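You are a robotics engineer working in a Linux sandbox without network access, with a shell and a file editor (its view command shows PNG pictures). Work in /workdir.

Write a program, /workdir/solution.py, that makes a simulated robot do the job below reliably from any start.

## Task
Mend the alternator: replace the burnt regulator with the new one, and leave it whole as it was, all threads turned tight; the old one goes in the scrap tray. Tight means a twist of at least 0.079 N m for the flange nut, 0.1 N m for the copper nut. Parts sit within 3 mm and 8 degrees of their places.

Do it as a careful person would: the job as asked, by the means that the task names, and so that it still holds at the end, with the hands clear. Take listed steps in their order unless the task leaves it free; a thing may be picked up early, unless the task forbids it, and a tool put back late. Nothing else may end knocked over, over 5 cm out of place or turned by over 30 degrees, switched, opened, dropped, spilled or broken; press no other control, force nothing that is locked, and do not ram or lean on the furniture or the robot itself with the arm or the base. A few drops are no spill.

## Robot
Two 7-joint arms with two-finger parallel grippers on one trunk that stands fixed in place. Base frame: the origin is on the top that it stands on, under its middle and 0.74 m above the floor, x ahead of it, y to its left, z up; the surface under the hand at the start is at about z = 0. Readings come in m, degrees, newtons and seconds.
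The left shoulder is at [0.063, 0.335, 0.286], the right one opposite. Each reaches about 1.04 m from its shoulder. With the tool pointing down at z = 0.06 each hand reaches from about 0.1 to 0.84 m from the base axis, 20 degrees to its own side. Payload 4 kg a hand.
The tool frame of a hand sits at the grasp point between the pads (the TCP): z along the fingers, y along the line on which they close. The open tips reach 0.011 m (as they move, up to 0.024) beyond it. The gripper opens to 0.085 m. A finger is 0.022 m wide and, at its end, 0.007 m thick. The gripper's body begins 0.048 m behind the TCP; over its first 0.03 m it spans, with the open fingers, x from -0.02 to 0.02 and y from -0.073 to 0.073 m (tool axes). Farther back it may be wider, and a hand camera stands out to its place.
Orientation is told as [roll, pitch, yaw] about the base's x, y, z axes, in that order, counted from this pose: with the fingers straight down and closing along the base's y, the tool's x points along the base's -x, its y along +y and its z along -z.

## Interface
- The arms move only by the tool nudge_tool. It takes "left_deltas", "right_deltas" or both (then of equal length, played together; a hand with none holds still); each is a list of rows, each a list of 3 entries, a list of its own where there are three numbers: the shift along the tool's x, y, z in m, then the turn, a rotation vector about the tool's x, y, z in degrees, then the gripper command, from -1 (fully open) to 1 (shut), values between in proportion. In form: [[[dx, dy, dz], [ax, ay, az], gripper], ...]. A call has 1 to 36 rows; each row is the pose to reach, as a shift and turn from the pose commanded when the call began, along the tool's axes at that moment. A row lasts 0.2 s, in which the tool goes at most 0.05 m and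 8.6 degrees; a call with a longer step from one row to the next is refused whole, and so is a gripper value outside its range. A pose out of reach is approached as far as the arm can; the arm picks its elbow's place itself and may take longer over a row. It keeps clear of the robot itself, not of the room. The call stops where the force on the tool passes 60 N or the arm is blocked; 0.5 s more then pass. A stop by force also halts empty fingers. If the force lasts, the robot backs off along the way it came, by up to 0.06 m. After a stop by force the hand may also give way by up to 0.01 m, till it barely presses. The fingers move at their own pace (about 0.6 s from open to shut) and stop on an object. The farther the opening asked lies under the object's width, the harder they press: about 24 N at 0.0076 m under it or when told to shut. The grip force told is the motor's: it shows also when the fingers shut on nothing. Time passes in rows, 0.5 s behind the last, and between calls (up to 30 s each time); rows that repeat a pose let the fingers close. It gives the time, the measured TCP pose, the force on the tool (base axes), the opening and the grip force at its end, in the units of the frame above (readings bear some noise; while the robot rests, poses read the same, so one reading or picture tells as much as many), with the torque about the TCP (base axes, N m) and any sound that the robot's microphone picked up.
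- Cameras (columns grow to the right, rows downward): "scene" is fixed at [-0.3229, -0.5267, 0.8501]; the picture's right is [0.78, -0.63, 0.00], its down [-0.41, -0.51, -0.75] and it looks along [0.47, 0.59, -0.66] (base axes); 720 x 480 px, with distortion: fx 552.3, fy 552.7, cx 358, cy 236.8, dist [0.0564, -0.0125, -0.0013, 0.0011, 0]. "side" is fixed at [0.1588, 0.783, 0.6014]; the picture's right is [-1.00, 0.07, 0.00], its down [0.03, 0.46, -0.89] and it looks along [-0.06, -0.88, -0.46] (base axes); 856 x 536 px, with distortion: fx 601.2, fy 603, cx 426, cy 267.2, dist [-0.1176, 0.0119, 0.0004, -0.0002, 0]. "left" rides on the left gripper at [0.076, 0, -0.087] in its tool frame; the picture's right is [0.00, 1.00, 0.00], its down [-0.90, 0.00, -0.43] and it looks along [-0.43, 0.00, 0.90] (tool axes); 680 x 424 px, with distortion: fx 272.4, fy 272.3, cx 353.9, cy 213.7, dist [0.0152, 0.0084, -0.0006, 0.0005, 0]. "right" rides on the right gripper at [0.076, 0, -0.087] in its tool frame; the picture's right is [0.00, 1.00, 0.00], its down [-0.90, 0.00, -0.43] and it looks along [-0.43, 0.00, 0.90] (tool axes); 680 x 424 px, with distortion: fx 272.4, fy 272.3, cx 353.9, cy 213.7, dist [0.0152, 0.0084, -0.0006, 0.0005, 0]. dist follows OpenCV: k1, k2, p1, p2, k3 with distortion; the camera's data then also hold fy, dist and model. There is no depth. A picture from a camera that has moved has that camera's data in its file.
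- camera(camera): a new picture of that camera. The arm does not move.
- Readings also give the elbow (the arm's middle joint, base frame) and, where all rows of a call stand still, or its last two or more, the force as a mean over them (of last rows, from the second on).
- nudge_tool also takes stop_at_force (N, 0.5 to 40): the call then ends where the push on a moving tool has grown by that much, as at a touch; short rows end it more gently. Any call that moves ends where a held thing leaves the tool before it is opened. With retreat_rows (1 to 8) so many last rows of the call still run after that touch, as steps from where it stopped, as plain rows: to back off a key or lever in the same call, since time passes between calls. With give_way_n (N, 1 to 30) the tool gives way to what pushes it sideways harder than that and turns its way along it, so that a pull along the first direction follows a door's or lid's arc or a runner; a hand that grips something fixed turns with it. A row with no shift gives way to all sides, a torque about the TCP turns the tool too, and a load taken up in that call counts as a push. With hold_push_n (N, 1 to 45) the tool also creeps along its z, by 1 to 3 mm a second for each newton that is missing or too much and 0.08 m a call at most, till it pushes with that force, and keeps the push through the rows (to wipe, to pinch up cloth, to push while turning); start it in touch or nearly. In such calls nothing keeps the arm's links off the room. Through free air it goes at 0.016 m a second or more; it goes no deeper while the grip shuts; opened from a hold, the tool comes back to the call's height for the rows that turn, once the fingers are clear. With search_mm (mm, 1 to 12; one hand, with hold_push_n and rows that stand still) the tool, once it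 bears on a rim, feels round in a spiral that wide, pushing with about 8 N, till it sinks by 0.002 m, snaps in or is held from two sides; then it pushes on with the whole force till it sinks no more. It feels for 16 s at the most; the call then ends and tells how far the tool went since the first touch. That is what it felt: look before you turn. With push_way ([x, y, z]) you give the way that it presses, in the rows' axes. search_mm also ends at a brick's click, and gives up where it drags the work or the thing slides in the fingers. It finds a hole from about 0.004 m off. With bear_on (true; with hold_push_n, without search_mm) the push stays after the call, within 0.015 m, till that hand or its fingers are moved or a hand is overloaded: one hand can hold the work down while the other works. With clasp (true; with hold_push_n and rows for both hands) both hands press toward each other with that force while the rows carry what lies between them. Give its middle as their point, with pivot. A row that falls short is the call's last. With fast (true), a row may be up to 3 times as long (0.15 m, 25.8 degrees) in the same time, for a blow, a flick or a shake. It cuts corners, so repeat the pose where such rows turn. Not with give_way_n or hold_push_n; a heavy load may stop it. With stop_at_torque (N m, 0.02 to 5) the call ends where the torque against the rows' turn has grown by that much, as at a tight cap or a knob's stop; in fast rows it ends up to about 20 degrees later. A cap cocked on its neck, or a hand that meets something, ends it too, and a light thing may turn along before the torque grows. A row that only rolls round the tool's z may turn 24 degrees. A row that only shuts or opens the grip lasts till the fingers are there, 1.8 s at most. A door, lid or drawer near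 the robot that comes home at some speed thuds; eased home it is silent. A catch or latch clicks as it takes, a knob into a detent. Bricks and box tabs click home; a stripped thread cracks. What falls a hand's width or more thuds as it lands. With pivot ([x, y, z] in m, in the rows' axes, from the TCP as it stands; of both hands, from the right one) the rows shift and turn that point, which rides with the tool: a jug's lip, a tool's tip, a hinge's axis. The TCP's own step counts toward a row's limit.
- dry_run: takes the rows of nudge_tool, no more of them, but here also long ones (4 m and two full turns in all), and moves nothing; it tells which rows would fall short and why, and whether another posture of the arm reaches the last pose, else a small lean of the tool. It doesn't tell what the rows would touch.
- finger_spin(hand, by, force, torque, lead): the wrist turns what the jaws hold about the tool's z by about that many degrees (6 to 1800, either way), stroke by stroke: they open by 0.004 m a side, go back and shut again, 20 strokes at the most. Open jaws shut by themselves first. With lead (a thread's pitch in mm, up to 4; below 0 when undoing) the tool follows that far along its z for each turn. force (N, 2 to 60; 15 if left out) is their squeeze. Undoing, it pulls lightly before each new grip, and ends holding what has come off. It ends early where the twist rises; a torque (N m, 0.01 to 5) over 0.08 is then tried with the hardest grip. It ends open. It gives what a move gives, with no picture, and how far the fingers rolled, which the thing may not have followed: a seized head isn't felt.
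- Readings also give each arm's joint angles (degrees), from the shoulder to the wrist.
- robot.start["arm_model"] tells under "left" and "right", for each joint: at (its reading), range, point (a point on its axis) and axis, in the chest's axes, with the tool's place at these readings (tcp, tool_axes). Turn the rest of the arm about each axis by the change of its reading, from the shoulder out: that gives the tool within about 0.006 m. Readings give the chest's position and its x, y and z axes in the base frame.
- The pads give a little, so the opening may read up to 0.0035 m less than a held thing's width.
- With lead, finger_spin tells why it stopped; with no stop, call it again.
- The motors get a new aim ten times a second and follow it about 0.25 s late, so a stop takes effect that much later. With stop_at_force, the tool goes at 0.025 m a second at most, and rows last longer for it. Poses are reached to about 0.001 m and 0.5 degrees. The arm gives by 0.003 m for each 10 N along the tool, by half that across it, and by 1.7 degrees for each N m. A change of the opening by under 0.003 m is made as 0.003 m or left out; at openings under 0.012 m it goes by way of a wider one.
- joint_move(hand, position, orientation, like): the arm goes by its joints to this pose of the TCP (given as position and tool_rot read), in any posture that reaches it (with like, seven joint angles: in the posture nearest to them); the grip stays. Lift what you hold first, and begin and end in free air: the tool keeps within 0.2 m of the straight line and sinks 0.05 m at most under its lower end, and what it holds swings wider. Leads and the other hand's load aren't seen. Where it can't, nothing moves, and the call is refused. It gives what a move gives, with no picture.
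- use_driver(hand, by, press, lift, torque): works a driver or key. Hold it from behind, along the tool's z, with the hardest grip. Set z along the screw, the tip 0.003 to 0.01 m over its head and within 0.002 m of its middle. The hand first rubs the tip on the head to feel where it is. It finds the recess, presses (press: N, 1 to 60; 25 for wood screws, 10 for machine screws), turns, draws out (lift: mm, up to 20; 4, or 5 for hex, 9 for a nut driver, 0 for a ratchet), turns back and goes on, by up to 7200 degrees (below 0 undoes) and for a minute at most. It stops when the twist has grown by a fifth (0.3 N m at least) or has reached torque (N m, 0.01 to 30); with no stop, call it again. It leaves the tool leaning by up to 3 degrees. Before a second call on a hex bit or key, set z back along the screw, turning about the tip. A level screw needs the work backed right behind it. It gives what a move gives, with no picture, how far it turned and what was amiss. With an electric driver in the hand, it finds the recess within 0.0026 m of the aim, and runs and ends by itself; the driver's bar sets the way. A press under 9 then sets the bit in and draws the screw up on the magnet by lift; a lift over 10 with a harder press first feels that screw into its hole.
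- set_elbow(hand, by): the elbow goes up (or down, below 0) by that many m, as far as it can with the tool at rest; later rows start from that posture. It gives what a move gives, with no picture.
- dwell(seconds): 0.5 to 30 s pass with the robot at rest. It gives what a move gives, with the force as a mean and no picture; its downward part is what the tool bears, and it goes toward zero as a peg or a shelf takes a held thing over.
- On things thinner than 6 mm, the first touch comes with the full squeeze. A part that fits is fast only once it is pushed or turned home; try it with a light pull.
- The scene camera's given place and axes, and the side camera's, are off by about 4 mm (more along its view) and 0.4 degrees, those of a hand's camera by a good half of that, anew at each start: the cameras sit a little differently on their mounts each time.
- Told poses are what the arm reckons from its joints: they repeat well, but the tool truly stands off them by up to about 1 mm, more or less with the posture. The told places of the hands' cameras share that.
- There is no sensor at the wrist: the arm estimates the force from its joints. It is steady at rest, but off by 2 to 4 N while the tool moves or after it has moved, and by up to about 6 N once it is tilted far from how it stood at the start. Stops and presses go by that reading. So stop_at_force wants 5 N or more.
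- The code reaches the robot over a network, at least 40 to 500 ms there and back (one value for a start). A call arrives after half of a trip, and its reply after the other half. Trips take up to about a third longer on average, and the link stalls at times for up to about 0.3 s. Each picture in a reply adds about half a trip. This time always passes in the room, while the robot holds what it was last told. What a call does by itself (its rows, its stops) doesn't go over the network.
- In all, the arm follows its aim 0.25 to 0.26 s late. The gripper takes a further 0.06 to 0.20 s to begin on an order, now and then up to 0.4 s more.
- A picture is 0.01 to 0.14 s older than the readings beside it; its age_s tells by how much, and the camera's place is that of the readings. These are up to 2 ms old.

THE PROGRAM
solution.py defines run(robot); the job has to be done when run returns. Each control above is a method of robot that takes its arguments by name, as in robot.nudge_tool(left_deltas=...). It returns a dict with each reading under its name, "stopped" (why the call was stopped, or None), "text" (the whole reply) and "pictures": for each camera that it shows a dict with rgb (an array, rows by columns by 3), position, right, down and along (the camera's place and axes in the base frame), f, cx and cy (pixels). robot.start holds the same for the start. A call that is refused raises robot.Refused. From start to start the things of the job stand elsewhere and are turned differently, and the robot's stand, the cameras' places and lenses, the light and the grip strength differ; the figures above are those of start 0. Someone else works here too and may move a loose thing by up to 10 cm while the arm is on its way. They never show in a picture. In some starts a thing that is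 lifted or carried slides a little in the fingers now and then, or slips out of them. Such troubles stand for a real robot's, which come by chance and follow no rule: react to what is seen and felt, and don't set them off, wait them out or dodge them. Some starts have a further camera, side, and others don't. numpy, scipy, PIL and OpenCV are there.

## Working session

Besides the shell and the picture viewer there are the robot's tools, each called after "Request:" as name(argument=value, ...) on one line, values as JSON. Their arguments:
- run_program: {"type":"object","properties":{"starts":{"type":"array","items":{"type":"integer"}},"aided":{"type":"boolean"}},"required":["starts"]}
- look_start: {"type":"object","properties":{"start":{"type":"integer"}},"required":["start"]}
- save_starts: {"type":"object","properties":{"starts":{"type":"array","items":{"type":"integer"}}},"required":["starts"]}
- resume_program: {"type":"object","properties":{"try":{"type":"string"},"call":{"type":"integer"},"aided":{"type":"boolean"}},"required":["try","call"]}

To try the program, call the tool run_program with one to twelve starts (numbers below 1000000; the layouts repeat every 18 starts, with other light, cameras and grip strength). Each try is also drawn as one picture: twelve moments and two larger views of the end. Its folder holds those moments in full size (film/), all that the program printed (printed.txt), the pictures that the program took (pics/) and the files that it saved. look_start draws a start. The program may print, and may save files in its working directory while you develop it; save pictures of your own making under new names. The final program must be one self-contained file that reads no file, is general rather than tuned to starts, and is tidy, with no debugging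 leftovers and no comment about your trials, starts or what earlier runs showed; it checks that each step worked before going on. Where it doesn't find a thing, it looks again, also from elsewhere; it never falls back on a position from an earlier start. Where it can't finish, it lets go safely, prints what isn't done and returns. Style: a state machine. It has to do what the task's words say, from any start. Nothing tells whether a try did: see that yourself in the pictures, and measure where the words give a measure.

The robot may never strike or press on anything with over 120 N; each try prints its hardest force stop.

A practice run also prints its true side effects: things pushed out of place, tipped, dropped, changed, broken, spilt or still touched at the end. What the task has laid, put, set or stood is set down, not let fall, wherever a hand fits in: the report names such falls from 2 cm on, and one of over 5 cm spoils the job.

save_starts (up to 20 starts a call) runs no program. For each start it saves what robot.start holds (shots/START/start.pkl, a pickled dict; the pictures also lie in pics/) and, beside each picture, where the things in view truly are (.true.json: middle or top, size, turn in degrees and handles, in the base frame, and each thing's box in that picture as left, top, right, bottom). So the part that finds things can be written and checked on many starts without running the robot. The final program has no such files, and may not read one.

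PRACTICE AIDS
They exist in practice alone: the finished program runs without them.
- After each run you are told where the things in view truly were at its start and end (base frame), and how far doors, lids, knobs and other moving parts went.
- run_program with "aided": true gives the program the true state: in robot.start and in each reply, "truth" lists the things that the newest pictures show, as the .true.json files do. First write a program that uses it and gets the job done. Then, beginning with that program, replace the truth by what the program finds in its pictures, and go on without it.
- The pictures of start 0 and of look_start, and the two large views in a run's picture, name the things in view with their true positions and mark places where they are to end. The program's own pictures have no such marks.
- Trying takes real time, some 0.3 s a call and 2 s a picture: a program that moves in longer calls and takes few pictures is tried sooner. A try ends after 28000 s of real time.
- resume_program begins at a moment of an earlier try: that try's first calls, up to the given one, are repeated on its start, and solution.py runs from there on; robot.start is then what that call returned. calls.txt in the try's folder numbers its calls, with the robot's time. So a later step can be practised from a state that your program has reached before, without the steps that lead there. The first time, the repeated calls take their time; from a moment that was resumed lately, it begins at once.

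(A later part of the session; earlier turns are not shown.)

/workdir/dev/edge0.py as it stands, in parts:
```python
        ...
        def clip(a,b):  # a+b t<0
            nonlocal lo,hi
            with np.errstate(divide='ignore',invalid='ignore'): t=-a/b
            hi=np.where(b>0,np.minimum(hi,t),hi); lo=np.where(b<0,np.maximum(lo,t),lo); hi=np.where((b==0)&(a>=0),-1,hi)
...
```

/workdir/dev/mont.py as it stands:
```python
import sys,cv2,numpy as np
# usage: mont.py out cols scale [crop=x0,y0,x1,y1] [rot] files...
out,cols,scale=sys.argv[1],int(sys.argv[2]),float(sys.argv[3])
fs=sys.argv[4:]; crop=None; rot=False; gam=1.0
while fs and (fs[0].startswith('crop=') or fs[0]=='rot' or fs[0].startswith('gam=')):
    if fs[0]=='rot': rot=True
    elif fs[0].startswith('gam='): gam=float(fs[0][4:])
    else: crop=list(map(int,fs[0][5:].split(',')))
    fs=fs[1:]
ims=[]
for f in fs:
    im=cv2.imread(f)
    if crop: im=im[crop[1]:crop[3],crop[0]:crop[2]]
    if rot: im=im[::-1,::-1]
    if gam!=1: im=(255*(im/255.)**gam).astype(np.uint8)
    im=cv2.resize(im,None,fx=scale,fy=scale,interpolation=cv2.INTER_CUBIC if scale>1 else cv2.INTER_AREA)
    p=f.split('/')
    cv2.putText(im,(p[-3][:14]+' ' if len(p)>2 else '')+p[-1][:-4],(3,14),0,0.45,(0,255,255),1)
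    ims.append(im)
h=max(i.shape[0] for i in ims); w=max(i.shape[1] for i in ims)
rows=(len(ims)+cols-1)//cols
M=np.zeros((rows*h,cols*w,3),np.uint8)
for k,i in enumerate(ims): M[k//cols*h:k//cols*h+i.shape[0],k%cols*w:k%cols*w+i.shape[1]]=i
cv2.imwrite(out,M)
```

Request:
run_program(starts=[0,1,2,7,14,16], aided=true)

```text
start 0: the program ran to its end; ended at 33 s after 22 calls; force stops 0; side effects: none; picture: runs/008_start0/film.png
truly, at the start (base frame, m): new regulator middle [0.009, -0.135, 0.012], turned 38.0 degrees; slip ring guard middle [0.148, 0.07, 0.146], turned -90.0 degrees; alternator cover middle [0.15, 0.07, 0.153], turned -90.0 degrees; insulating bush middle [0.185, 0.1, 0.167], turned -90.0 degrees; flange nut middle [0.124, 0.11, 0.165], turned -90.0 degrees; flange nut middle [0.124, 0.03, 0.165], turned -90.0 degrees; copper nut middle [0.185, 0.1, 0.177], turned -90.0 degrees; burnt regulator middle [0.117, 0.07, 0.146], turned -90.0 degrees; scrap top [0.154, -0.165, 0.004], turned -100.0 degrees; alternator leaflet middle [0.423, 0.047, 0.133], turned -106.0 degrees; bearing cap middle [0.385, -0.26, 0.01], turned -92.0 degrees
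truly, at the end (base frame, m): new regulator middle [0.009, -0.135, 0.012], turned 38.0 degrees; slip ring guard middle [0.148, 0.07, 0.146], turned -90.0 degrees; alternator cover middle [0.15, 0.07, 0.153], turned -90.0 degrees; insulating bush middle [0.185, 0.1, 0.167], turned -90.0 degrees; flange nut middle [0.124, 0.11, 0.165], turned -90.0 degrees; flange nut middle [0.124, 0.03, 0.165], turned -90.0 degrees; copper nut middle [0.185, 0.1, 0.177], turned -90.0 degrees; burnt regulator middle [0.117, 0.07, 0.146], turned -90.0 degrees; scrap top [0.154, -0.165, 0.004], turned -100.0 degrees; alternator leaflet middle [0.423, 0.047, 0.133], turned -106.0 degrees; clear lid middle [0.19, -0.495, 0.032], turned -90.0 degrees; scrap tray middle [0.154, -0.165, 0.015], turned -100.0 degrees; fuse board leaflet middle [0.424, -0.75, 0.133], turned -90.0 degrees
[4] survey p=[0.21, -0.2007, 0.38] rot=[0.2, 14.8, 0.1] F=[-0.3, -0.2, -1.2] Tz=0.22 w=0.0852 gf=0.0 q7=153.7 
[9] survey p=[0.2102, 0.18, 0.38] rot=[0.0, 15.1, 0.2] F=[-0.6, -0.6, 0.6] Tz=-0.19 w=0.0852 gf=0.1 q7=147.6 
[12] survey p=[0.3402, -0.0005, 0.3793] rot=[0.0, 4.8, 0.1] F=[0.4, -0.1, -0.2] Tz=0.01 w=0.0852 gf=0.0 q7=129.0 
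[17] alt p=[0.1633, 0.0695, 0.2153] rot=[0.0, 0.0, 0.0] F=[-1.1, -1.9, -0.7] Tz=0.06 w=0.0852 gf=0.0 q7=109.8 
[23] alt p=[0.1504, 0.0821, 0.2153] rot=[0.0, 0.0, 90.1] F=[1.5, 0.2, -0.2] Tz=-0.09 w=0.0852 gf=0.0 q7=19.4 
[28] alt p=[0.1384, 0.0701, 0.2154] rot=[0.0, 0.0, 179.9] F=[-0.2, -0.4, 2.0] Tz=0.12 w=0.0852 gf=0.2 q7=-74.3 
left [ 0.016 -0.144  0.024] 128.0 {'stopped': None, 'text': 'every row is in reach', 'every row is in reach': ''}
left [ 0.016 -0.144  0.024] -52.0 {'stopped': None, 'text': 'every row is in reach', 'every row is in reach': ''}
right [ 0.016 -0.144  0.024] 128.0 {'stopped': None, 'text': "right hand would fall short: row 1, 2 (row 1: the arm would meet the robot's body; short by 0.289 m and 74.0 degrees; no clear posture reaches the last pose from here; it does with the tool turned by [-2.0, -15.0, 0.0] degrees about the base axes)", 'right hand would fall short': "row 1, 2 (row 1: the arm would meet the robot's body; short by 0.289 m and 74.0 degrees; no clear posture reaches the last pose from here; it does with the tool turned by [-2.0, -15.0, 0.0] degrees about the base axes)"}
right [ 0.016 -0.144  0.024] -52.0 {'stopped': None, 'text': "right hand would fall short: row 1, 2 (row 1: the arm would meet the robot's body; short by 0.236 m and 25.0 degrees; no clear posture reaches the last pose from here; it does with the tool turned by [-9.0, 12.0, 0.0] degrees about the base axes)", 'right hand would fall short': "row 1, 2 (row 1: the arm would meet the robot's body; short by 0.236 m and 25.0 degrees; no clear posture reaches the last pose from here; it does with the tool turned by [-9.0, 12.0, 0.0] degrees about the base axes)"}
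real 29.543291568756104 1798408479.9793522

start 1: the program ran to its end; ended at 26 s after 22 calls; force stops 0; side effects: none; picture: runs/008_start1/film.png
truly, at the start (base frame, m): new regulator middle [0.085, -0.047, 0.012], turned 88.0 degrees; slip ring guard middle [0.198, 0.12, 0.146], turned -90.0 degrees; alternator cover middle [0.2, 0.12, 0.153], turned -90.0 degrees; insulating bush middle [0.235, 0.15, 0.167], turned -90.0 degrees; flange nut middle [0.174, 0.16, 0.165], turned -90.0 degrees; flange nut middle [0.174, 0.08, 0.165], turned -90.0 degrees; copper nut middle [0.235, 0.15, 0.177], turned -90.0 degrees; burnt regulator middle [0.167, 0.12, 0.146], turned -90.0 degrees; scrap top [0.235, -0.103, 0.004], turned -80.0 degrees; alternator leaflet middle [0.458, 0.039, 0.133], turned -80.0 degrees; bearing cap middle [0.435, -0.21, 0.01], turned -92.0 degrees
truly, at the end (base frame, m): new regulator middle [0.085, -0.047, 0.012], turned 88.0 degrees; slip ring guard middle [0.198, 0.12, 0.146], turned -90.0 degrees; alternator cover middle [0.2, 0.12, 0.153], turned -90.0 degrees; insulating bush middle [0.235, 0.15, 0.167], turned -90.0 degrees; flange nut middle [0.174, 0.16, 0.165], turned -90.0 degrees; flange nut middle [0.174, 0.08, 0.165], turned -90.0 degrees; copper nut middle [0.235, 0.15, 0.177], turned -90.0 degrees; burnt regulator middle [0.167, 0.12, 0.146], turned -90.0 degrees; scrap top [0.235, -0.103, 0.004], turned -80.0 degrees; alternator leaflet middle [0.458, 0.039, 0.133], turned -80.0 degrees; scrap tray middle [0.235, -0.103, 0.015], turned -80.0 degrees; clear lid middle [0.24, -0.445, 0.032], turned -90.0 degrees; fuse board leaflet middle [0.474, -0.7, 0.133], turned -90.0 degrees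; black relay middle [0.105, -0.51, 0.026], turned -90.0 degrees; grey relay middle [0.105, -0.45, 0.026], turned -90.0 degrees
[4] survey p=[0.2093, -0.1999, 0.3803] rot=[0.0, 14.9, 0.0] F=[-0.5, 0.1, 2.5] Tz=-0.03 w=0.0851 gf=0.0 q7=150.5 
[8] survey p=[0.2098, 0.1804, 0.3803] rot=[0.2, 14.9, 0.2] F=[-0.7, 1.4, 1.1] Tz=0.05 w=0.0851 gf=0.1 q7=141.0 
[10] survey p=[0.3409, -0.0001, 0.3798] rot=[0.1, 5.1, 0.1] F=[-1.5, 0.4, 1.8] Tz=-0.06 w=0.0851 gf=0.0 q7=142.7 
[14] alt p=[0.2119, 0.1205, 0.2152] rot=[-0.2, -0.1, 0.1] F=[-0.8, 0.4, 0.3] Tz=0.04 w=0.0851 gf=0.0 q7=126.0 
[18] alt p=[0.2002, 0.1326, 0.2148] rot=[-0.2, -0.1, 90.0] F=[0.0, -0.1, 1.4] Tz=0.06 w=0.0851 gf=0.1 q7=34.0 
[22] alt p=[0.1882, 0.12, 0.2153] rot=[-0.1, 0.2, -180.0] F=[-0.3, 0.4, 1.6] Tz=0.03 w=0.0851 gf=0.0 q7=-59.2 
left [ 0.097 -0.047  0.024] 178.0 {'stopped': None, 'text': 'every row is in reach', 'every row is in reach': ''}
left [ 0.097 -0.047  0.024] -2.0 {'stopped': None, 'text': 'every row is in reach', 'every row is in reach': ''}
right [ 0.097 -0.047  0.024] 178.0 {'stopped': None, 'text': "right hand would fall short: row 1, 2 (row 1: the arm would meet the robot's body; short by 0.252 m and 82.0 degrees; another posture of the arm reaches the last pose)", 'right hand would fall short': "row 1, 2 (row 1: the arm would meet the robot's body; short by 0.252 m and 82.0 degrees; another posture of the arm reaches the last pose)"}
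right [ 0.097 -0.047  0.024] -2.0 {'stopped': None, 'text': 'every row is in reach', 'every row is in reach': ''}
real 24.439810037612915 1798408473.8150253

start 2: the program ran to its end; ended at 25 s after 22 calls; force stops 0; side effects: none; picture: runs/008_start2/film.png
truly, at the start (base frame, m): new regulator middle [0.062, 0.169, 0.012], turned -63.0 degrees; alternator cover middle [0.2, 0.12, 0.153], turned -90.0 degrees; insulating bush middle [0.235, 0.15, 0.167], turned -90.0 degrees; flange nut middle [0.174, 0.16, 0.165], turned -90.0 degrees; flange nut middle [0.174, 0.08, 0.165], turned -90.0 degrees; copper nut middle [0.235, 0.15, 0.177], turned -90.0 degrees; burnt regulator middle [0.167, 0.12, 0.146], turned -90.0 degrees; scrap top [0.136, -0.122, 0.004], turned -73.0 degrees; alternator leaflet middle [0.438, 0.127, 0.133], turned -98.0 degrees
truly, at the end (base frame, m): new regulator middle [0.062, 0.169, 0.012], turned -63.0 degrees; alternator cover middle [0.2, 0.12, 0.153], turned -90.0 degrees; insulating bush middle [0.235, 0.15, 0.167], turned -90.0 degrees; flange nut middle [0.174, 0.16, 0.165], turned -90.0 degrees; flange nut middle [0.174, 0.08, 0.165], turned -90.0 degrees; copper nut middle [0.235, 0.15, 0.177], turned -90.0 degrees; burnt regulator middle [0.167, 0.12, 0.146], turned -90.0 degrees; scrap top [0.136, -0.122, 0.004], turned -73.0 degrees; alternator leaflet middle [0.438, 0.127, 0.133], turned -98.0 degrees; clear lid middle [0.24, -0.445, 0.032], turned -90.0 degrees; scrap tray middle [0.136, -0.122, 0.015], turned -73.0 degrees; fuse board leaflet middle [0.474, -0.7, 0.133], turned -90.0 degrees; black relay middle [0.105, -0.51, 0.026], turned -90.0 degrees; grey relay middle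 [0.105, -0.45, 0.026], turned -90.0 degrees
alt p=[0.2236, 0.1235, 0.2912] rot=[2.3, 3.8, 32.8] F=[-1.0, 0.9, 1.2] Tz=-0.1 w=0.0851 gf=0.1 q7=-175.6 
[22] alt p=[0.2244, 0.1247, 0.2945] rot=[2.4, 3.8, 32.7] F=[-1.6, -0.4, 1.6] Tz=-0.14 w=0.0851 gf=0.1 q7=-175.5 
left [0.051 0.164 0.024] 27.0 {'stopped': None, 'text': 'left hand would fall short: row 2 (row 2: joint 4 at its end (1 is at the shoulder); short by 0.035 m and 0.0 degrees; no clear posture reaches the last pose from here; it does with the tool turned by [-7.0, 13.0, 1.0] degrees about the base axes)', 'left hand would fall short': 'row 2 (row 2: joint 4 at its end (1 is at the shoulder); short by 0.035 m and 0.0 degrees; no clear posture reaches the last pose from here; it does with the tool turned by [-7.0, 13.0, 1.0] degrees about the base axes)'}
left [0.051 0.164 0.024] -153.0 {'stopped': None, 'text': 'left hand would fall short: row 1, 2 (row 1: joint 6, 7 at its end (1 is at the shoulder); short by 0.08 m and 45.0 degrees; no clear posture reaches the last pose from here; it does with the tool turned by [-14.0, 4.0, 1.0] degrees about the base axes)', 'left hand would fall short': 'row 1, 2 (row 1: joint 6, 7 at its end (1 is at the shoulder); short by 0.08 m and 45.0 degrees; no clear posture reaches the last pose from here; it does with the tool turned by [-14.0, 4.0, 1.0] degrees about the base axes)'}
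right [0.051 0.164 0.024] 27.0 {'stopped': None, 'text': 'right hand would fall short: row 1, 2 (row 1: the arm would meet the other arm; short by 0.232 m and 8.0 degrees; no clear posture reaches the last pose from here; it does with the tool turned by [13.0, 7.0, 0.0] degrees about the base axes)', 'right hand would fall short': 'row 1, 2 (row 1: the arm would meet the other arm; short by 0.232 m and 8.0 degrees; no clear posture reaches the last pose from here; it does with the tool turned by [13.0, 7.0, 0.0] degrees about the base axes)'}
right [0.051 0.164 0.024] -153.0 {'stopped': None, 'text': 'right hand would fall short: row 1, 2 (row 1: the arm would meet the other arm; short by 0.228 m and 46.0 degrees; no clear posture reaches the last pose from here; it does with the tool turned by [7.0, -13.0, 0.0] degrees about the base axes)', 'right hand would fall short': 'row 1, 2 (row 1: the arm would meet the other arm; short by 0.228 m and 46.0 degrees; no clear posture reaches the last pose from here; it does with the tool turned by [7.0, -13.0, 0.0] degrees about the base axes)'}
real 23.779513597488403 1798408473.8725836

start 7: the program ran to its end; ended at 26 s after 22 calls; force stops 0; side effects: none; picture: runs/008_start7/film.png
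truly, at the start (base frame, m): new regulator middle [0.034, -0.196, 0.012], turned -38.0 degrees; alternator cover middle [0.2, 0.12, 0.153], turned -90.0 degrees; insulating bush middle [0.235, 0.15, 0.167], turned -90.0 degrees; flange nut middle [0.174, 0.16, 0.165], turned -90.0 degrees; flange nut middle [0.174, 0.08, 0.165], turned -90.0 degrees; copper nut middle [0.235, 0.15, 0.177], turned -90.0 degrees; burnt regulator middle [0.167, 0.12, 0.146], turned -90.0 degrees; scrap top [0.197, -0.115, 0.004], turned -116.0 degrees; alternator leaflet middle [0.443, 0.087, 0.133], turned -97.0 degrees; bearing cap middle [0.435, -0.21, 0.01], turned -92.0 degrees
truly, at the end (base frame, m): new regulator middle [0.034, -0.196, 0.012], turned -38.0 degrees; alternator cover middle [0.2, 0.12, 0.153], turned -90.0 degrees; insulating bush middle [0.235, 0.15, 0.167], turned -90.0 degrees; flange nut middle [0.174, 0.16, 0.165], turned -90.0 degrees; flange nut middle [0.174, 0.08, 0.165], turned -90.0 degrees; copper nut middle [0.235, 0.15, 0.177], turned -90.0 degrees; burnt regulator middle [0.167, 0.12, 0.146], turned -90.0 degrees; scrap top [0.197, -0.115, 0.004], turned -116.0 degrees; alternator leaflet middle [0.443, 0.087, 0.133], turned -97.0 degrees; scrap tray middle [0.197, -0.115, 0.015], turned -116.0 degrees; clear lid middle [0.24, -0.445, 0.032], turned -90.0 degrees; fuse board leaflet middle [0.474, -0.7, 0.133], turned -90.0 degrees; black relay middle [0.105, -0.51, 0.026], turned -90.0 degrees; grey relay middle [0.105, -0.45, 0.026], turned -90.0 degrees
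[3] survey p=[0.2095, -0.2001, 0.3795] rot=[0.0, 14.9, 0.0] F=[2.1, -0.3, -0.1] Tz=-0.17 w=0.0851 gf=0.1 q7=152.1 
[8] survey p=[0.2099, 0.1794, 0.38] rot=[0.1, 15.0, -0.1] F=[-0.4, -0.5, 0.2] Tz=0.17 w=0.0851 gf=0.0 q7=137.2 
[10] survey p=[0.3402, -0.0006, 0.3794] rot=[0.1, 5.1, -0.1] F=[-0.9, -0.1, -0.2] Tz=0.03 w=0.0851 gf=0.1 q7=149.2 
[14] alt p=[0.2119, 0.1203, 0.2153] rot=[0.1, 0.0, 0.0] F=[-0.3, 0.8, -0.2] Tz=0.1 w=0.0851 gf=0.0 q7=125.8 
[18] alt p=[0.2004, 0.1317, 0.2152] rot=[0.2, -0.1, 90.0] F=[-1.6, 0.4, 0.6] Tz=0.07 w=0.0851 gf=0.0 q7=32.3 
[22] alt p=[0.1885, 0.1198, 0.2149] rot=[-0.1, 0.0, -179.7] F=[-0.8, 1.1, -0.5] Tz=0.08 w=0.0851 gf=0.1 q7=-60.2 
left [ 0.027 -0.205  0.024] 52.0 {'stopped': None, 'text': 'left hand would fall short: row 2 (row 2: the arm would meet the other arm; short by 0.158 m and 0.0 degrees; another posture of the arm reaches the last pose)', 'left hand would fall short': 'row 2 (row 2: the arm would meet the other arm; short by 0.158 m and 0.0 degrees; another posture of the arm reaches the last pose)'}
left [ 0.027 -0.205  0.024] -128.0 {'stopped': None, 'text': 'every row is in reach', 'every row is in reach': ''}
right [ 0.027 -0.205  0.024] 52.0 {'stopped': None, 'text': "right hand would fall short: row 1, 2 (row 1: the arm would meet the robot's body; short by 0.246 m and 28.0 degrees; no clear posture reaches the last pose from here; it does with the tool turned by [-18.0, -24.0, 0.0] degrees about the base axes)", 'right hand would fall short': "row 1, 2 (row 1: the arm would meet the robot's body; short by 0.246 m and 28.0 degrees; no clear posture reaches the last pose from here; it does with the tool turned by [-18.0, -24.0, 0.0] degrees about the base axes)"}
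right [ 0.027 -0.205  0.024] -128.0 {'stopped': None, 'text': "right hand would fall short: row 1, 2 (row 1: the arm would meet the robot's body; short by 0.218 m and 62.0 degrees; no clear posture reaches the last pose from here; it does with the tool turned by [-18.0, -24.0, 0.0] degrees about the base axes)", 'right hand would fall short': "row 1, 2 (row 1: the arm would meet the robot's body; short by 0.218 m and 62.0 degrees; no clear posture reaches the last pose from here; it does with the tool turned by [-18.0, -24.0, 0.0] degrees about the base axes)"}
real 24.920698404312134 1798408489.3563042

start 14: the program ran to its end; ended at 25 s after 22 calls; force stops 0; side effects: none; picture: runs/008_start14/film.png
truly, at the start (base frame, m): new regulator middle [0.101, -0.202, 0.012], turned -121.0 degrees; slip ring guard middle [0.148, 0.12, 0.146], turned -90.0 degrees; alternator cover middle [0.15, 0.12, 0.153], turned -90.0 degrees; insulating bush middle [0.185, 0.15, 0.167], turned -90.0 degrees; flange nut middle [0.124, 0.16, 0.165], turned -90.0 degrees; flange nut middle [0.124, 0.08, 0.165], turned -90.0 degrees; copper nut middle [0.185, 0.15, 0.177], turned -90.0 degrees; burnt regulator middle [0.117, 0.12, 0.146], turned -90.0 degrees; scrap top [0.189, -0.06, 0.004], turned -4.0 degrees; alternator leaflet middle [0.46, 0.119, 0.133], turned -85.0 degrees; bearing cap middle [0.385, -0.21, 0.01], turned -92.0 degrees
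truly, at the end (base frame, m): new regulator middle [0.101, -0.202, 0.012], turned -121.0 degrees; slip ring guard middle [0.148, 0.12, 0.146], turned -90.0 degrees; alternator cover middle [0.15, 0.12, 0.153], turned -90.0 degrees; insulating bush middle [0.185, 0.15, 0.167], turned -90.0 degrees; flange nut middle [0.124, 0.16, 0.165], turned -90.0 degrees; flange nut middle [0.124, 0.08, 0.165], turned -90.0 degrees; copper nut middle [0.185, 0.15, 0.177], turned -90.0 degrees; burnt regulator middle [0.117, 0.12, 0.146], turned -90.0 degrees; scrap top [0.189, -0.06, 0.004], turned -4.0 degrees; alternator leaflet middle [0.46, 0.119, 0.133], turned -85.0 degrees; scrap tray middle [0.189, -0.06, 0.015], turned -4.0 degrees; fuse board leaflet middle [0.424, -0.7, 0.133], turned -90.0 degrees; clear lid middle [0.19, -0.445, 0.032], turned -90.0 degrees; bearing cap middle [0.385, -0.21, 0.01], turned -92.0 degrees
[3] survey p=[0.2098, -0.2003, 0.3792] rot=[0.1, 14.7, 0.0] F=[-3.4, -3.8, 1.5] Tz=0.04 w=0.0851 gf=0.2 q7=151.8 
[8] survey p=[0.2098, 0.1799, 0.3799] rot=[0.0, 14.9, 0.0] F=[-1.1, -0.5, 0.4] Tz=0.09 w=0.0851 gf=0.0 q7=143.8 
[10] survey p=[0.3401, -0.0008, 0.3806] rot=[0.2, 5.0, -0.1] F=[-1.3, 0.8, -2.5] Tz=0.11 w=0.0851 gf=0.1 q7=138.2 
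[13] alt p=[0.1622, 0.1198, 0.2153] rot=[-0.3, -0.1, 0.1] F=[-0.1, -0.2, -0.5] Tz=0.18 w=0.0851 gf=0.2 q7=115.7 
[17] alt p=[0.1508, 0.1312, 0.2151] rot=[0.0, -0.1, 90.0] F=[-1.7, 0.5, -0.9] Tz=0.15 w=0.0851 gf=0.1 q7=25.2 
[22] alt p=[0.1389, 0.12, 0.2151] rot=[0.0, 0.0, -179.9] F=[-0.5, -1.1, -2.1] Tz=0.17 w=0.0851 gf=0.1 q7=-68.0 
left [ 0.091 -0.196  0.024] -31.0 {'stopped': None, 'text': 'every row is in reach', 'every row is in reach': ''}
left [ 0.091 -0.196  0.024] -211.0 {'stopped': None, 'text': 'every row is in reach', 'every row is in reach': ''}
right [ 0.091 -0.196  0.024] -31.0 {'stopped': None, 'text': "right hand would fall short: row 1, 2 (row 1: the arm would meet the robot's body; short by 0.138 m and 10.0 degrees; no clear posture reaches the last pose from here; it does with the tool turned by [-26.0, 15.0, 0.0] degrees about the base axes)", 'right hand would fall short': "row 1, 2 (row 1: the arm would meet the robot's body; short by 0.138 m and 10.0 degrees; no clear posture reaches the last pose from here; it does with the tool turned by [-26.0, 15.0, 0.0] degrees about the base axes)"}
right [ 0.091 -0.196  0.024] -211.0 {'stopped': None, 'text': "right hand would fall short: row 1, 2 (row 1: the arm would meet the robot's body; short by 0.225 m and 79.0 degrees; no clear posture reaches the last pose from here; it does with the tool turned by [-15.0, -26.0, 0.0] degrees about the base axes)", 'right hand would fall short': "row 1, 2 (row 1: the arm would meet the robot's body; short by 0.225 m and 79.0 degrees; no clear posture reaches the last pose from here; it does with the tool turned by [-15.0, -26.0, 0.0] degrees about the base axes)"}
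real 23.769521474838257 1798408489.5108094

start 16: the program ran to its end; ended at 23 s after 22 calls; force stops 0; side effects: none; picture: runs/008_start16/film.png
truly, at the start (base frame, m): new regulator middle [0.252, 0.059, 0.012], turned 74.0 degrees; slip ring guard middle [0.148, 0.07, 0.146], turned -90.0 degrees; alternator cover middle [0.15, 0.07, 0.153], turned -90.0 degrees; insulating bush middle [0.185, 0.1, 0.167], turned -90.0 degrees; flange nut middle [0.124, 0.11, 0.165], turned -90.0 degrees; flange nut middle [0.124, 0.03, 0.165], turned -90.0 degrees; copper nut middle [0.185, 0.1, 0.177], turned -90.0 degrees; burnt regulator middle [0.117, 0.07, 0.146], turned -90.0 degrees; scrap top [0.206, -0.132, 0.004], turned -105.0 degrees; alternator leaflet middle [0.439, 0.004, 0.133], turned -88.0 degrees; bearing cap middle [0.385, -0.26, 0.01], turned -92.0 degrees
truly, at the end (base frame, m): new regulator middle [0.252, 0.059, 0.012], turned 74.0 degrees; slip ring guard middle [0.148, 0.07, 0.146], turned -90.0 degrees; alternator cover middle [0.15, 0.07, 0.153], turned -90.0 degrees; insulating bush middle [0.185, 0.1, 0.167], turned -90.0 degrees; flange nut middle [0.124, 0.11, 0.165], turned -90.0 degrees; flange nut middle [0.124, 0.03, 0.165], turned -90.0 degrees; copper nut middle [0.185, 0.1, 0.177], turned -90.0 degrees; burnt regulator middle [0.117, 0.07, 0.146], turned -90.0 degrees; scrap top [0.206, -0.132, 0.004], turned -105.0 degrees; alternator leaflet middle [0.439, 0.004, 0.133], turned -88.0 degrees; scrap tray middle [0.206, -0.132, 0.015], turned -105.0 degrees; clear lid middle [0.19, -0.495, 0.032], turned -90.0 degrees; fuse board leaflet middle [0.424, -0.75, 0.133], turned -90.0 degrees
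[0.0, 15.0, 0.2] F=[0.9, -1.6, -2.1] Tz=-0.1 w=0.0853 gf=0.0 q7=-163.9 
[13] survey p=[0.3063, 0.0486, 0.3784] rot=[0.0, 7.7, -0.1] F=[0.4, -0.6, -1.7] Tz=-0.03 w=0.0853 gf=0.1 q7=-175.4 
[16] alt p=[0.2293, 0.0778, 0.3145] rot=[-0.1, 5.4, -0.2] F=[-0.1, -1.8, -0.7] Tz=-0.22 w=0.0853 gf=0.1 q7=-169.2 
[19] alt p=[0.2282, 0.0811, 0.3177] rot=[1.4, 5.3, 17.3] F=[0.5, -1.4, -1.1] Tz=-0.04 w=0.0853 gf=0.1 q7=-175.4 
[21] alt p=[0.2291, 0.0823, 0.322] rot=[1.2, 5.2, 16.9] F=[0.2, -1.2, -1.8] Tz=-0.14 w=0.0853 gf=0.0 q7=-175.2 
left [0.264 0.056 0.024] 164.0 {'stopped': None, 'text': "left hand would fall short: row 1, 2 (row 1: the arm would meet the robot's body; short by 0.067 m and 73.0 degrees; another posture of the arm reaches the last pose)", 'left hand would fall short': "row 1, 2 (row 1: the arm would meet the robot's body; short by 0.067 m and 73.0 degrees; another posture of the arm reaches the last pose)"}
left [0.264 0.056 0.024] -16.0 {'stopped': None, 'text': "left hand would fall short: row 1, 2 (row 1: the arm would meet the robot's body; short by 0.068 m and 106.0 degrees; another posture of the arm reaches the last pose)", 'left hand would fall short': "row 1, 2 (row 1: the arm would meet the robot's body; short by 0.068 m and 106.0 degrees; another posture of the arm reaches the last pose)"}
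right [0.264 0.056 0.024] 164.0 {'stopped': None, 'text': 'right hand would fall short: row 1, 2 (row 1: joint 1, 7 at its end (1 is at the shoulder); short by 0.171 m and 47.0 degrees; no clear posture reaches the last pose from here; it does with the tool turned by [-7.0, 13.0, 0.0] degrees about the base axes)', 'right hand would fall short': 'row 1, 2 (row 1: joint 1, 7 at its end (1 is at the shoulder); short by 0.171 m and 47.0 degrees; no clear posture reaches the last pose from here; it does with the tool turned by [-7.0, 13.0, 0.0] degrees about the base axes)'}
right [0.264 0.056 0.024] -16.0 {'stopped': None, 'text': 'right hand would fall short: row 1, 2 (row 1: the arm would meet the other arm; short by 0.072 m and 2.0 degrees; no clear posture reaches the last pose from here; it does with the tool turned by [-7.0, 13.0, 0.0] degrees about the base axes)', 'right hand would fall short': 'row 1, 2 (row 1: the arm would meet the other arm; short by 0.072 m and 2.0 degrees; no clear posture reaches the last pose from here; it does with the tool turned by [-7.0, 13.0, 0.0] degrees about the base axes)'}
real 24.43019962310791 1798408474.7285945
```

```bash
cd /workdir; ls runs; tail -qn1 runs/00[89]*/printed.txt runs/01*/printed.txt
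```

```text
002_start0
003_start0
004_start0
005_start0
006_start0
007_start0
008_start0
008_start1
008_start14
008_start16
008_start2
008_start7
real 29.543291568756104 1798408479.9793522
real 24.439810037612915 1798408473.8150253
real 23.769521474838257 1798408489.5108094
real 24.43019962310791 1798408474.7285945
real 23.779513597488403 1798408473.8725836
real 24.920698404312134 1798408489.3563042tail: cannot open 'runs/01*/printed.txt' for reading: No such file or directory
```

```bash
cd /workdir; ls runs/008_start0/pics/*png | xargs -n1 basename | tr '\n' ' '; F=""; for s in 0 1 7 14; do F="$F $(ls runs/008_start$s/pics/*png | sed -n '5,7p')"; done; python3 dev/mont.py tmp/a.png 3 0.8 $F
```

```text
000_left.png 000_right.png 000_scene.png 000_side.png 003_right.png 007_left.png 009_left.png 013_left.png 017_left.png 021_left.png 
```

View /workdir/tmp/a.png

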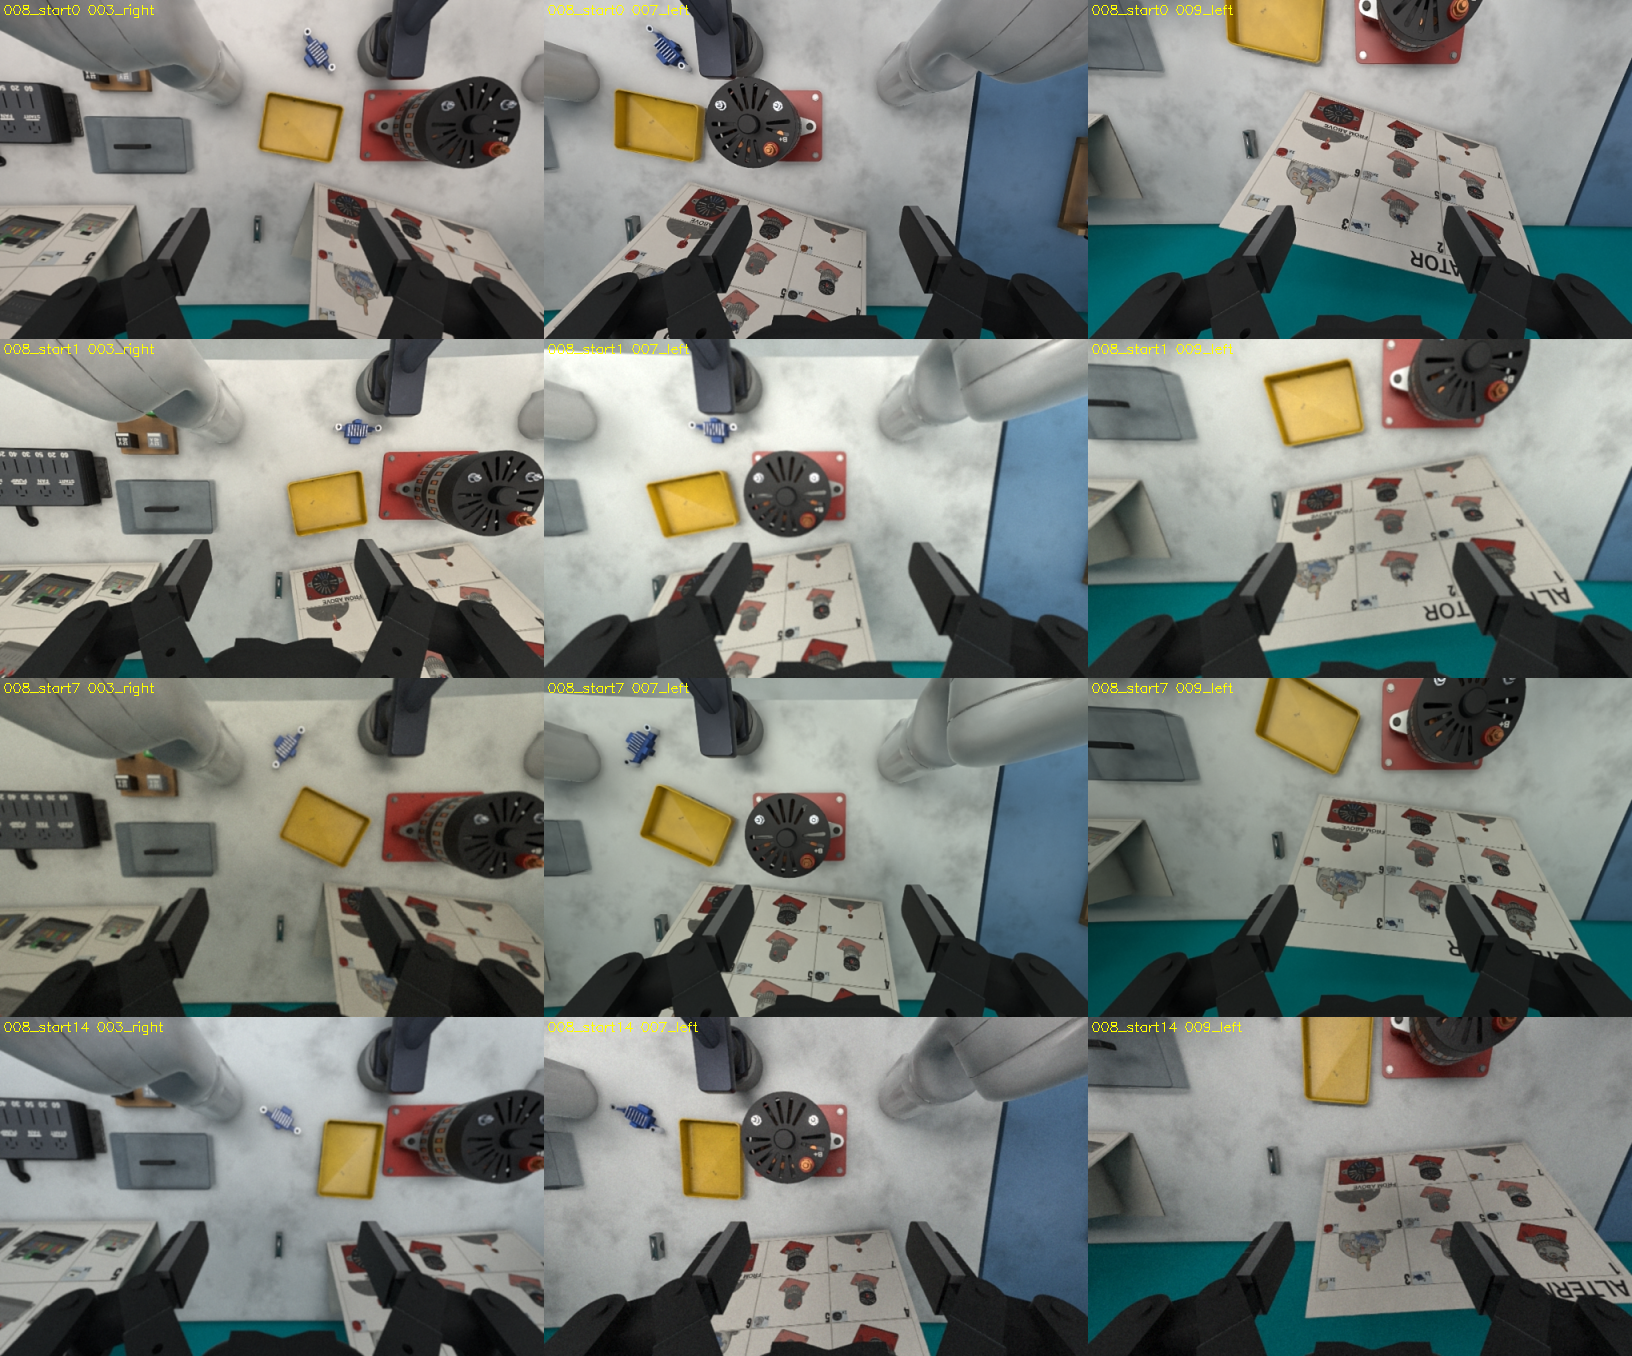

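```bash
cd /workdir; cat > dev/lib1.py <<'EOF'
import math, json, time
import numpy as np, cv2
from scipy.spatial.transform import Rotation as Rot
LOG=open('log.txt','w')
def log(*a): print(*a,file=LOG,flush=True)
R0 = np.diag([-1.0, 1.0, -1.0])
def wrap(a): return (a+180)%360-180
def rot_of(rpy): return Rot.from_euler('xyz', rpy, degrees=True).as_matrix() @ R0
def rpy_of(R): return Rot.from_matrix(R @ R0).as_euler('xyz', degrees=True)
def rv(v): return Rot.from_rotvec(v,degrees=True).as_matrix()
def down(yaw, pitch=0.0, roll=0.0): return rot_of([roll, pitch, yaw])
def split(R):
    z=R[:,2]; ax=np.cross([0,0,-1],z); s=np.linalg.norm(ax)
    lean=ax/s*math.degrees(math.atan2(s,-z[2])) if s>1e-9 else np.zeros(3)
    M=rv(-lean)@R@R0
    return math.degrees(math.atan2(M[1,0],M[0,0])),lean
def grip(w): return float(np.clip(1 - 2*w/0.085, -1, 1))
def tr(r, name, k=0):
    ts = [t for t in r.get('truth', []) if t['name'] == name]
    return ts[k] if len(ts) > k else None
def ptr(r, *names):
    for t in r.get('truth', []):
        if not names or t['name'] in names: log('    TRUTH', t['name'], t.get('centre', t.get('top')), t.get('yaw'), t.get('tilt'), t.get('foot_top_z'))
def note(r):
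    log('    TEXT', [l for l in r['text'].split('\n') if not l.startswith(('left_','right_','chest','clock')) and 'joints allow' not in l])
class Arm:
    def __init__(s, robot, hand, g=None):
        s.robot, s.hand = robot, hand; s.sign=1 if hand=='left' else -1
        s.base=np.array([0.06,0.33*s.sign]); s.sync(robot.start)
        s.g = g if g is not None else (1.0 if robot.start[hand+'_grasp_force']>5 else grip(robot.start[hand+'_width']))
    def sync(s, r):
        s.r = r; s.p = s.pos(); s.R = rot_of(r[s.hand+'_tool_rot'])
    def pos(s): return np.array(s.r[s.hand+'_position'], float)
    def az(s,p,R):
        w=p-0.31*R[:,2]; return math.degrees(math.atan2(w[1]-s.base[1],w[0]-s.base[0]))
    def play(s,poses,gs,free=True,**kw):
        while poses:
            part,poses=poses[:36],poses[36:]; g,gs=gs[:36],gs[36:]
            rows=[[list(map(float,s.R.T@(p-s.p))),list(map(float,Rot.from_matrix(s.R.T@R).as_rotvec(degrees=True))),float(x)] for (p,R),x in zip(part,g)]
            r=s.robot.nudge_tool(**{s.hand+'_deltas':rows},**kw); s.r=r; s.g=g[-1]
            err=s.pos()-part[-1][0]
            if r['stopped'] or np.linalg.norm(err)>0.008: s.sync(r); note(r); return r
            s.p,s.R=part[-1]
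            if free: s.p=s.p+0.4*err; s.R=s.R@rv(0.4*Rot.from_matrix(s.R.T@rot_of(r[s.hand+'_tool_rot'])).as_rotvec(degrees=True))
        return r
    def move(s,p=None,R=None,g=None,step=0.045,hold=1,free=True,**kw):
        p=s.p if p is None else np.asarray(p,float); R=s.R if R is None else R; g=s.g if g is None else g
        y0,l0=split(s.R); y1,l1=split(R); a0,a1=s.az(s.p,s.R),s.az(p,R)
        q=-s.sign*s.r[s.hand+'_joint angles'][6]
        w0=q+wrap(y0-a0-180-q); w1=wrap(y1-a1-180); dy=w1-w0+a1-a0
        if abs(wrap(y1-y0))<3 and np.linalg.norm((p-s.p)[:2])<0.02: dy=wrap(y1-y0)
        n=max(1,math.ceil(np.linalg.norm(p-s.p)/step),math.ceil(math.hypot(dy,np.linalg.norm(l1-l0))/8.2))
        poses=[(s.p+(p-s.p)*t,rv(l0+(l1-l0)*t)@down(y0+dy*t)) for t in (np.arange(n)+1)/n]; poses+=[poses[-1]]*hold
        return s.play(poses,[g]*len(poses),free,**kw)
    def seq(s,steps,**kw):
        poses=[];gs=[];z0=a0=0
        for z,a,g in steps:
            n=max(1,math.ceil(abs(a-a0)/23.9))
            for t in (np.arange(n)+1)/n: poses.append((s.p+s.R[:,2]*(z0+(z-z0)*t),s.R@rv([0,0,a0+(a-a0)*t]))); gs.append(g)
            z0,a0=z,a
        return s.play(poses,gs,False,**kw)
    def jaws(s,g): return s.play([(s.p,s.R)],[g],False)
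    def snap(s,tag=''):
        r=s.robot.camera(camera=s.hand); s.brief(tag); return r
    def brief(s, tag=''):
        r=s.r; h=s.hand
        log(f"[{r['clock']:.0f}] {tag} p={r[h+'_position']} e={np.round((s.pos()-s.p)*1e3,1)} rot={r[h+'_tool_rot']} F={r[h+'_contact_force']} Tz={r[h+'_torque'][2]} w={r[h+'_width']} gf={r[h+'_grasp_force']} q7={r[h+'_joint angles'][6]} {r['stopped'] or ''}")
EOF
cat > dev/mk.sh <<'EOF'
#!/bin/bash
cat /workdir/dev/lib1.py "$1" > /workdir/solution.py
EOF
cat > dev/e7.py <<'EOF'

def run(robot):
    L = Arm(robot,'left'); Rr = Arm(robot,'right')
    C=np.array([0.1497,0.0702,0])
    Rr.move([0.30,-0.55,0.42])
    # guard
    L.move(C+[0.002,0,0.21],down(180),g=grip(0.04)); L.move(C+[0.002,0,0.169],step=0.01); L.jaws(1); L.snap('guard shut')
    L.move(C+[0.002,0,0.25],step=0.015); L.snap('guard held')
    L.move([0.25,-0.3,0.3]); L.move([0.25,-0.3,0.3],down(90)); L.move([0.29,-0.28,0.06]); L.move([0.29,-0.28,0.0345],step=0.005,hold=2,free=False); L.snap('guard set')
    L.jaws(grip(0.04)); L.move([0.29,-0.28,0.07],step=0.01); L.snap('guard left'); ptr(L.r,'slip ring guard')
    L.move([0.29,-0.28,0.10]); L.move([0.29,-0.28,0.10],down(0)); L.snap('guard v'); 
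    L.move([0.29,-0.28,0.3])
    # burnt regulator
    G=C+[-0.047,0,0]
    L.move(G+[0,0,0.25],down(180),g=grip(0.058)); L.move(G+[0,0,0.19]); L.snap('over burnt'); L.move(G+[0,0,0.159],step=0.005,stop_at_force=8); L.snap('at burnt'); L.jaws(1); L.snap('burnt shut')
    for z in (0.162,0.168,0.18,0.205):
        L.move(G+[0,0,z],step=0.003,hold=2,free=False); L.brief('lift'); ptr(L.r,'burnt regulator')
    L.snap('held'); L.move(G+[0,0,0.26]); L.snap('held')
    L.move([0.144,-0.165,0.26]); L.move([0.144,-0.165,0.05]); L.move([0.144,-0.165,0.029],step=0.004,hold=2,free=False); L.snap('in tray'); L.jaws(grip(0.058)); L.move([0.144,-0.165,0.12]); L.snap('tray'); ptr(L.r,'burnt regulator')
    L.move([0.144,-0.165,0.26]); L.move(C+[0,0,0.26],down(90)); L.move(C+[0,0,0.215]); L.snap('bare'); L.move(C+[-0.03,0,0.215],down(180)); L.snap('bare'); L.move(C+[0,0,0.26])
    # new regulator
    a=math.radians(38-90); P=np.array([0.009,-0.135,0])+0.014*np.array([math.cos(a),math.sin(a),0])
    L.move([0.13,-0.15,0.26]); L.move([0.1,-0.15,0.2],down(90)); L.move([0.05,-0.15,0.09],down(90)); L.snap('new'); L.move([0.05,-0.14,0.09],down(180)); L.snap('new')
    L.move([0.1,-0.15,0.2],down(180)); L.move([0.1,-0.15,0.2],down(-52)); L.brief('turned')
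    L.move(P+[0,0,0.2]); L.brief('above');  L.move(P+[0,0,0.07],stop_at_force=10); L.snap('new'); L.move(P+[0,0,0.025],step=0.01,stop_at_force=8); L.snap('at new'); L.jaws(1); L.snap('new shut')
    L.move(P+[0,0,0.1],step=0.02); L.snap('new held'); ptr(L.r,'new regulator')
    L.move([0.1,-0.15,0.26]); L.move(G+[0,0,0.26],down(180)); L.move(G+[0,0,0.204]); L.snap('over studs'); ptr(L.r,'new regulator')
EOF
dev/mk.sh dev/e7.py; python3 - <<'EOF'
import math
# clearance of the camera from the post when picking the new regulator in this test
import numpy as np
a=math.radians(-52); P=np.array([0.009,-0.135])+0.014*np.array([math.cos(a),math.sin(a)])
for yaw in (-52,128):
    print(yaw, P-0.076*np.array([math.cos(math.radians(yaw)),math.sin(math.radians(yaw))]), (yaw-math.degrees(math.atan2(P[1]-.33,P[0]-.06))-180+180)%360-180)
EOF
```

```text
-52 [-0.02917101 -0.08614333] -136.91241867626857
128 [ 0.06440953 -0.20592097] 43.08758132373143
```

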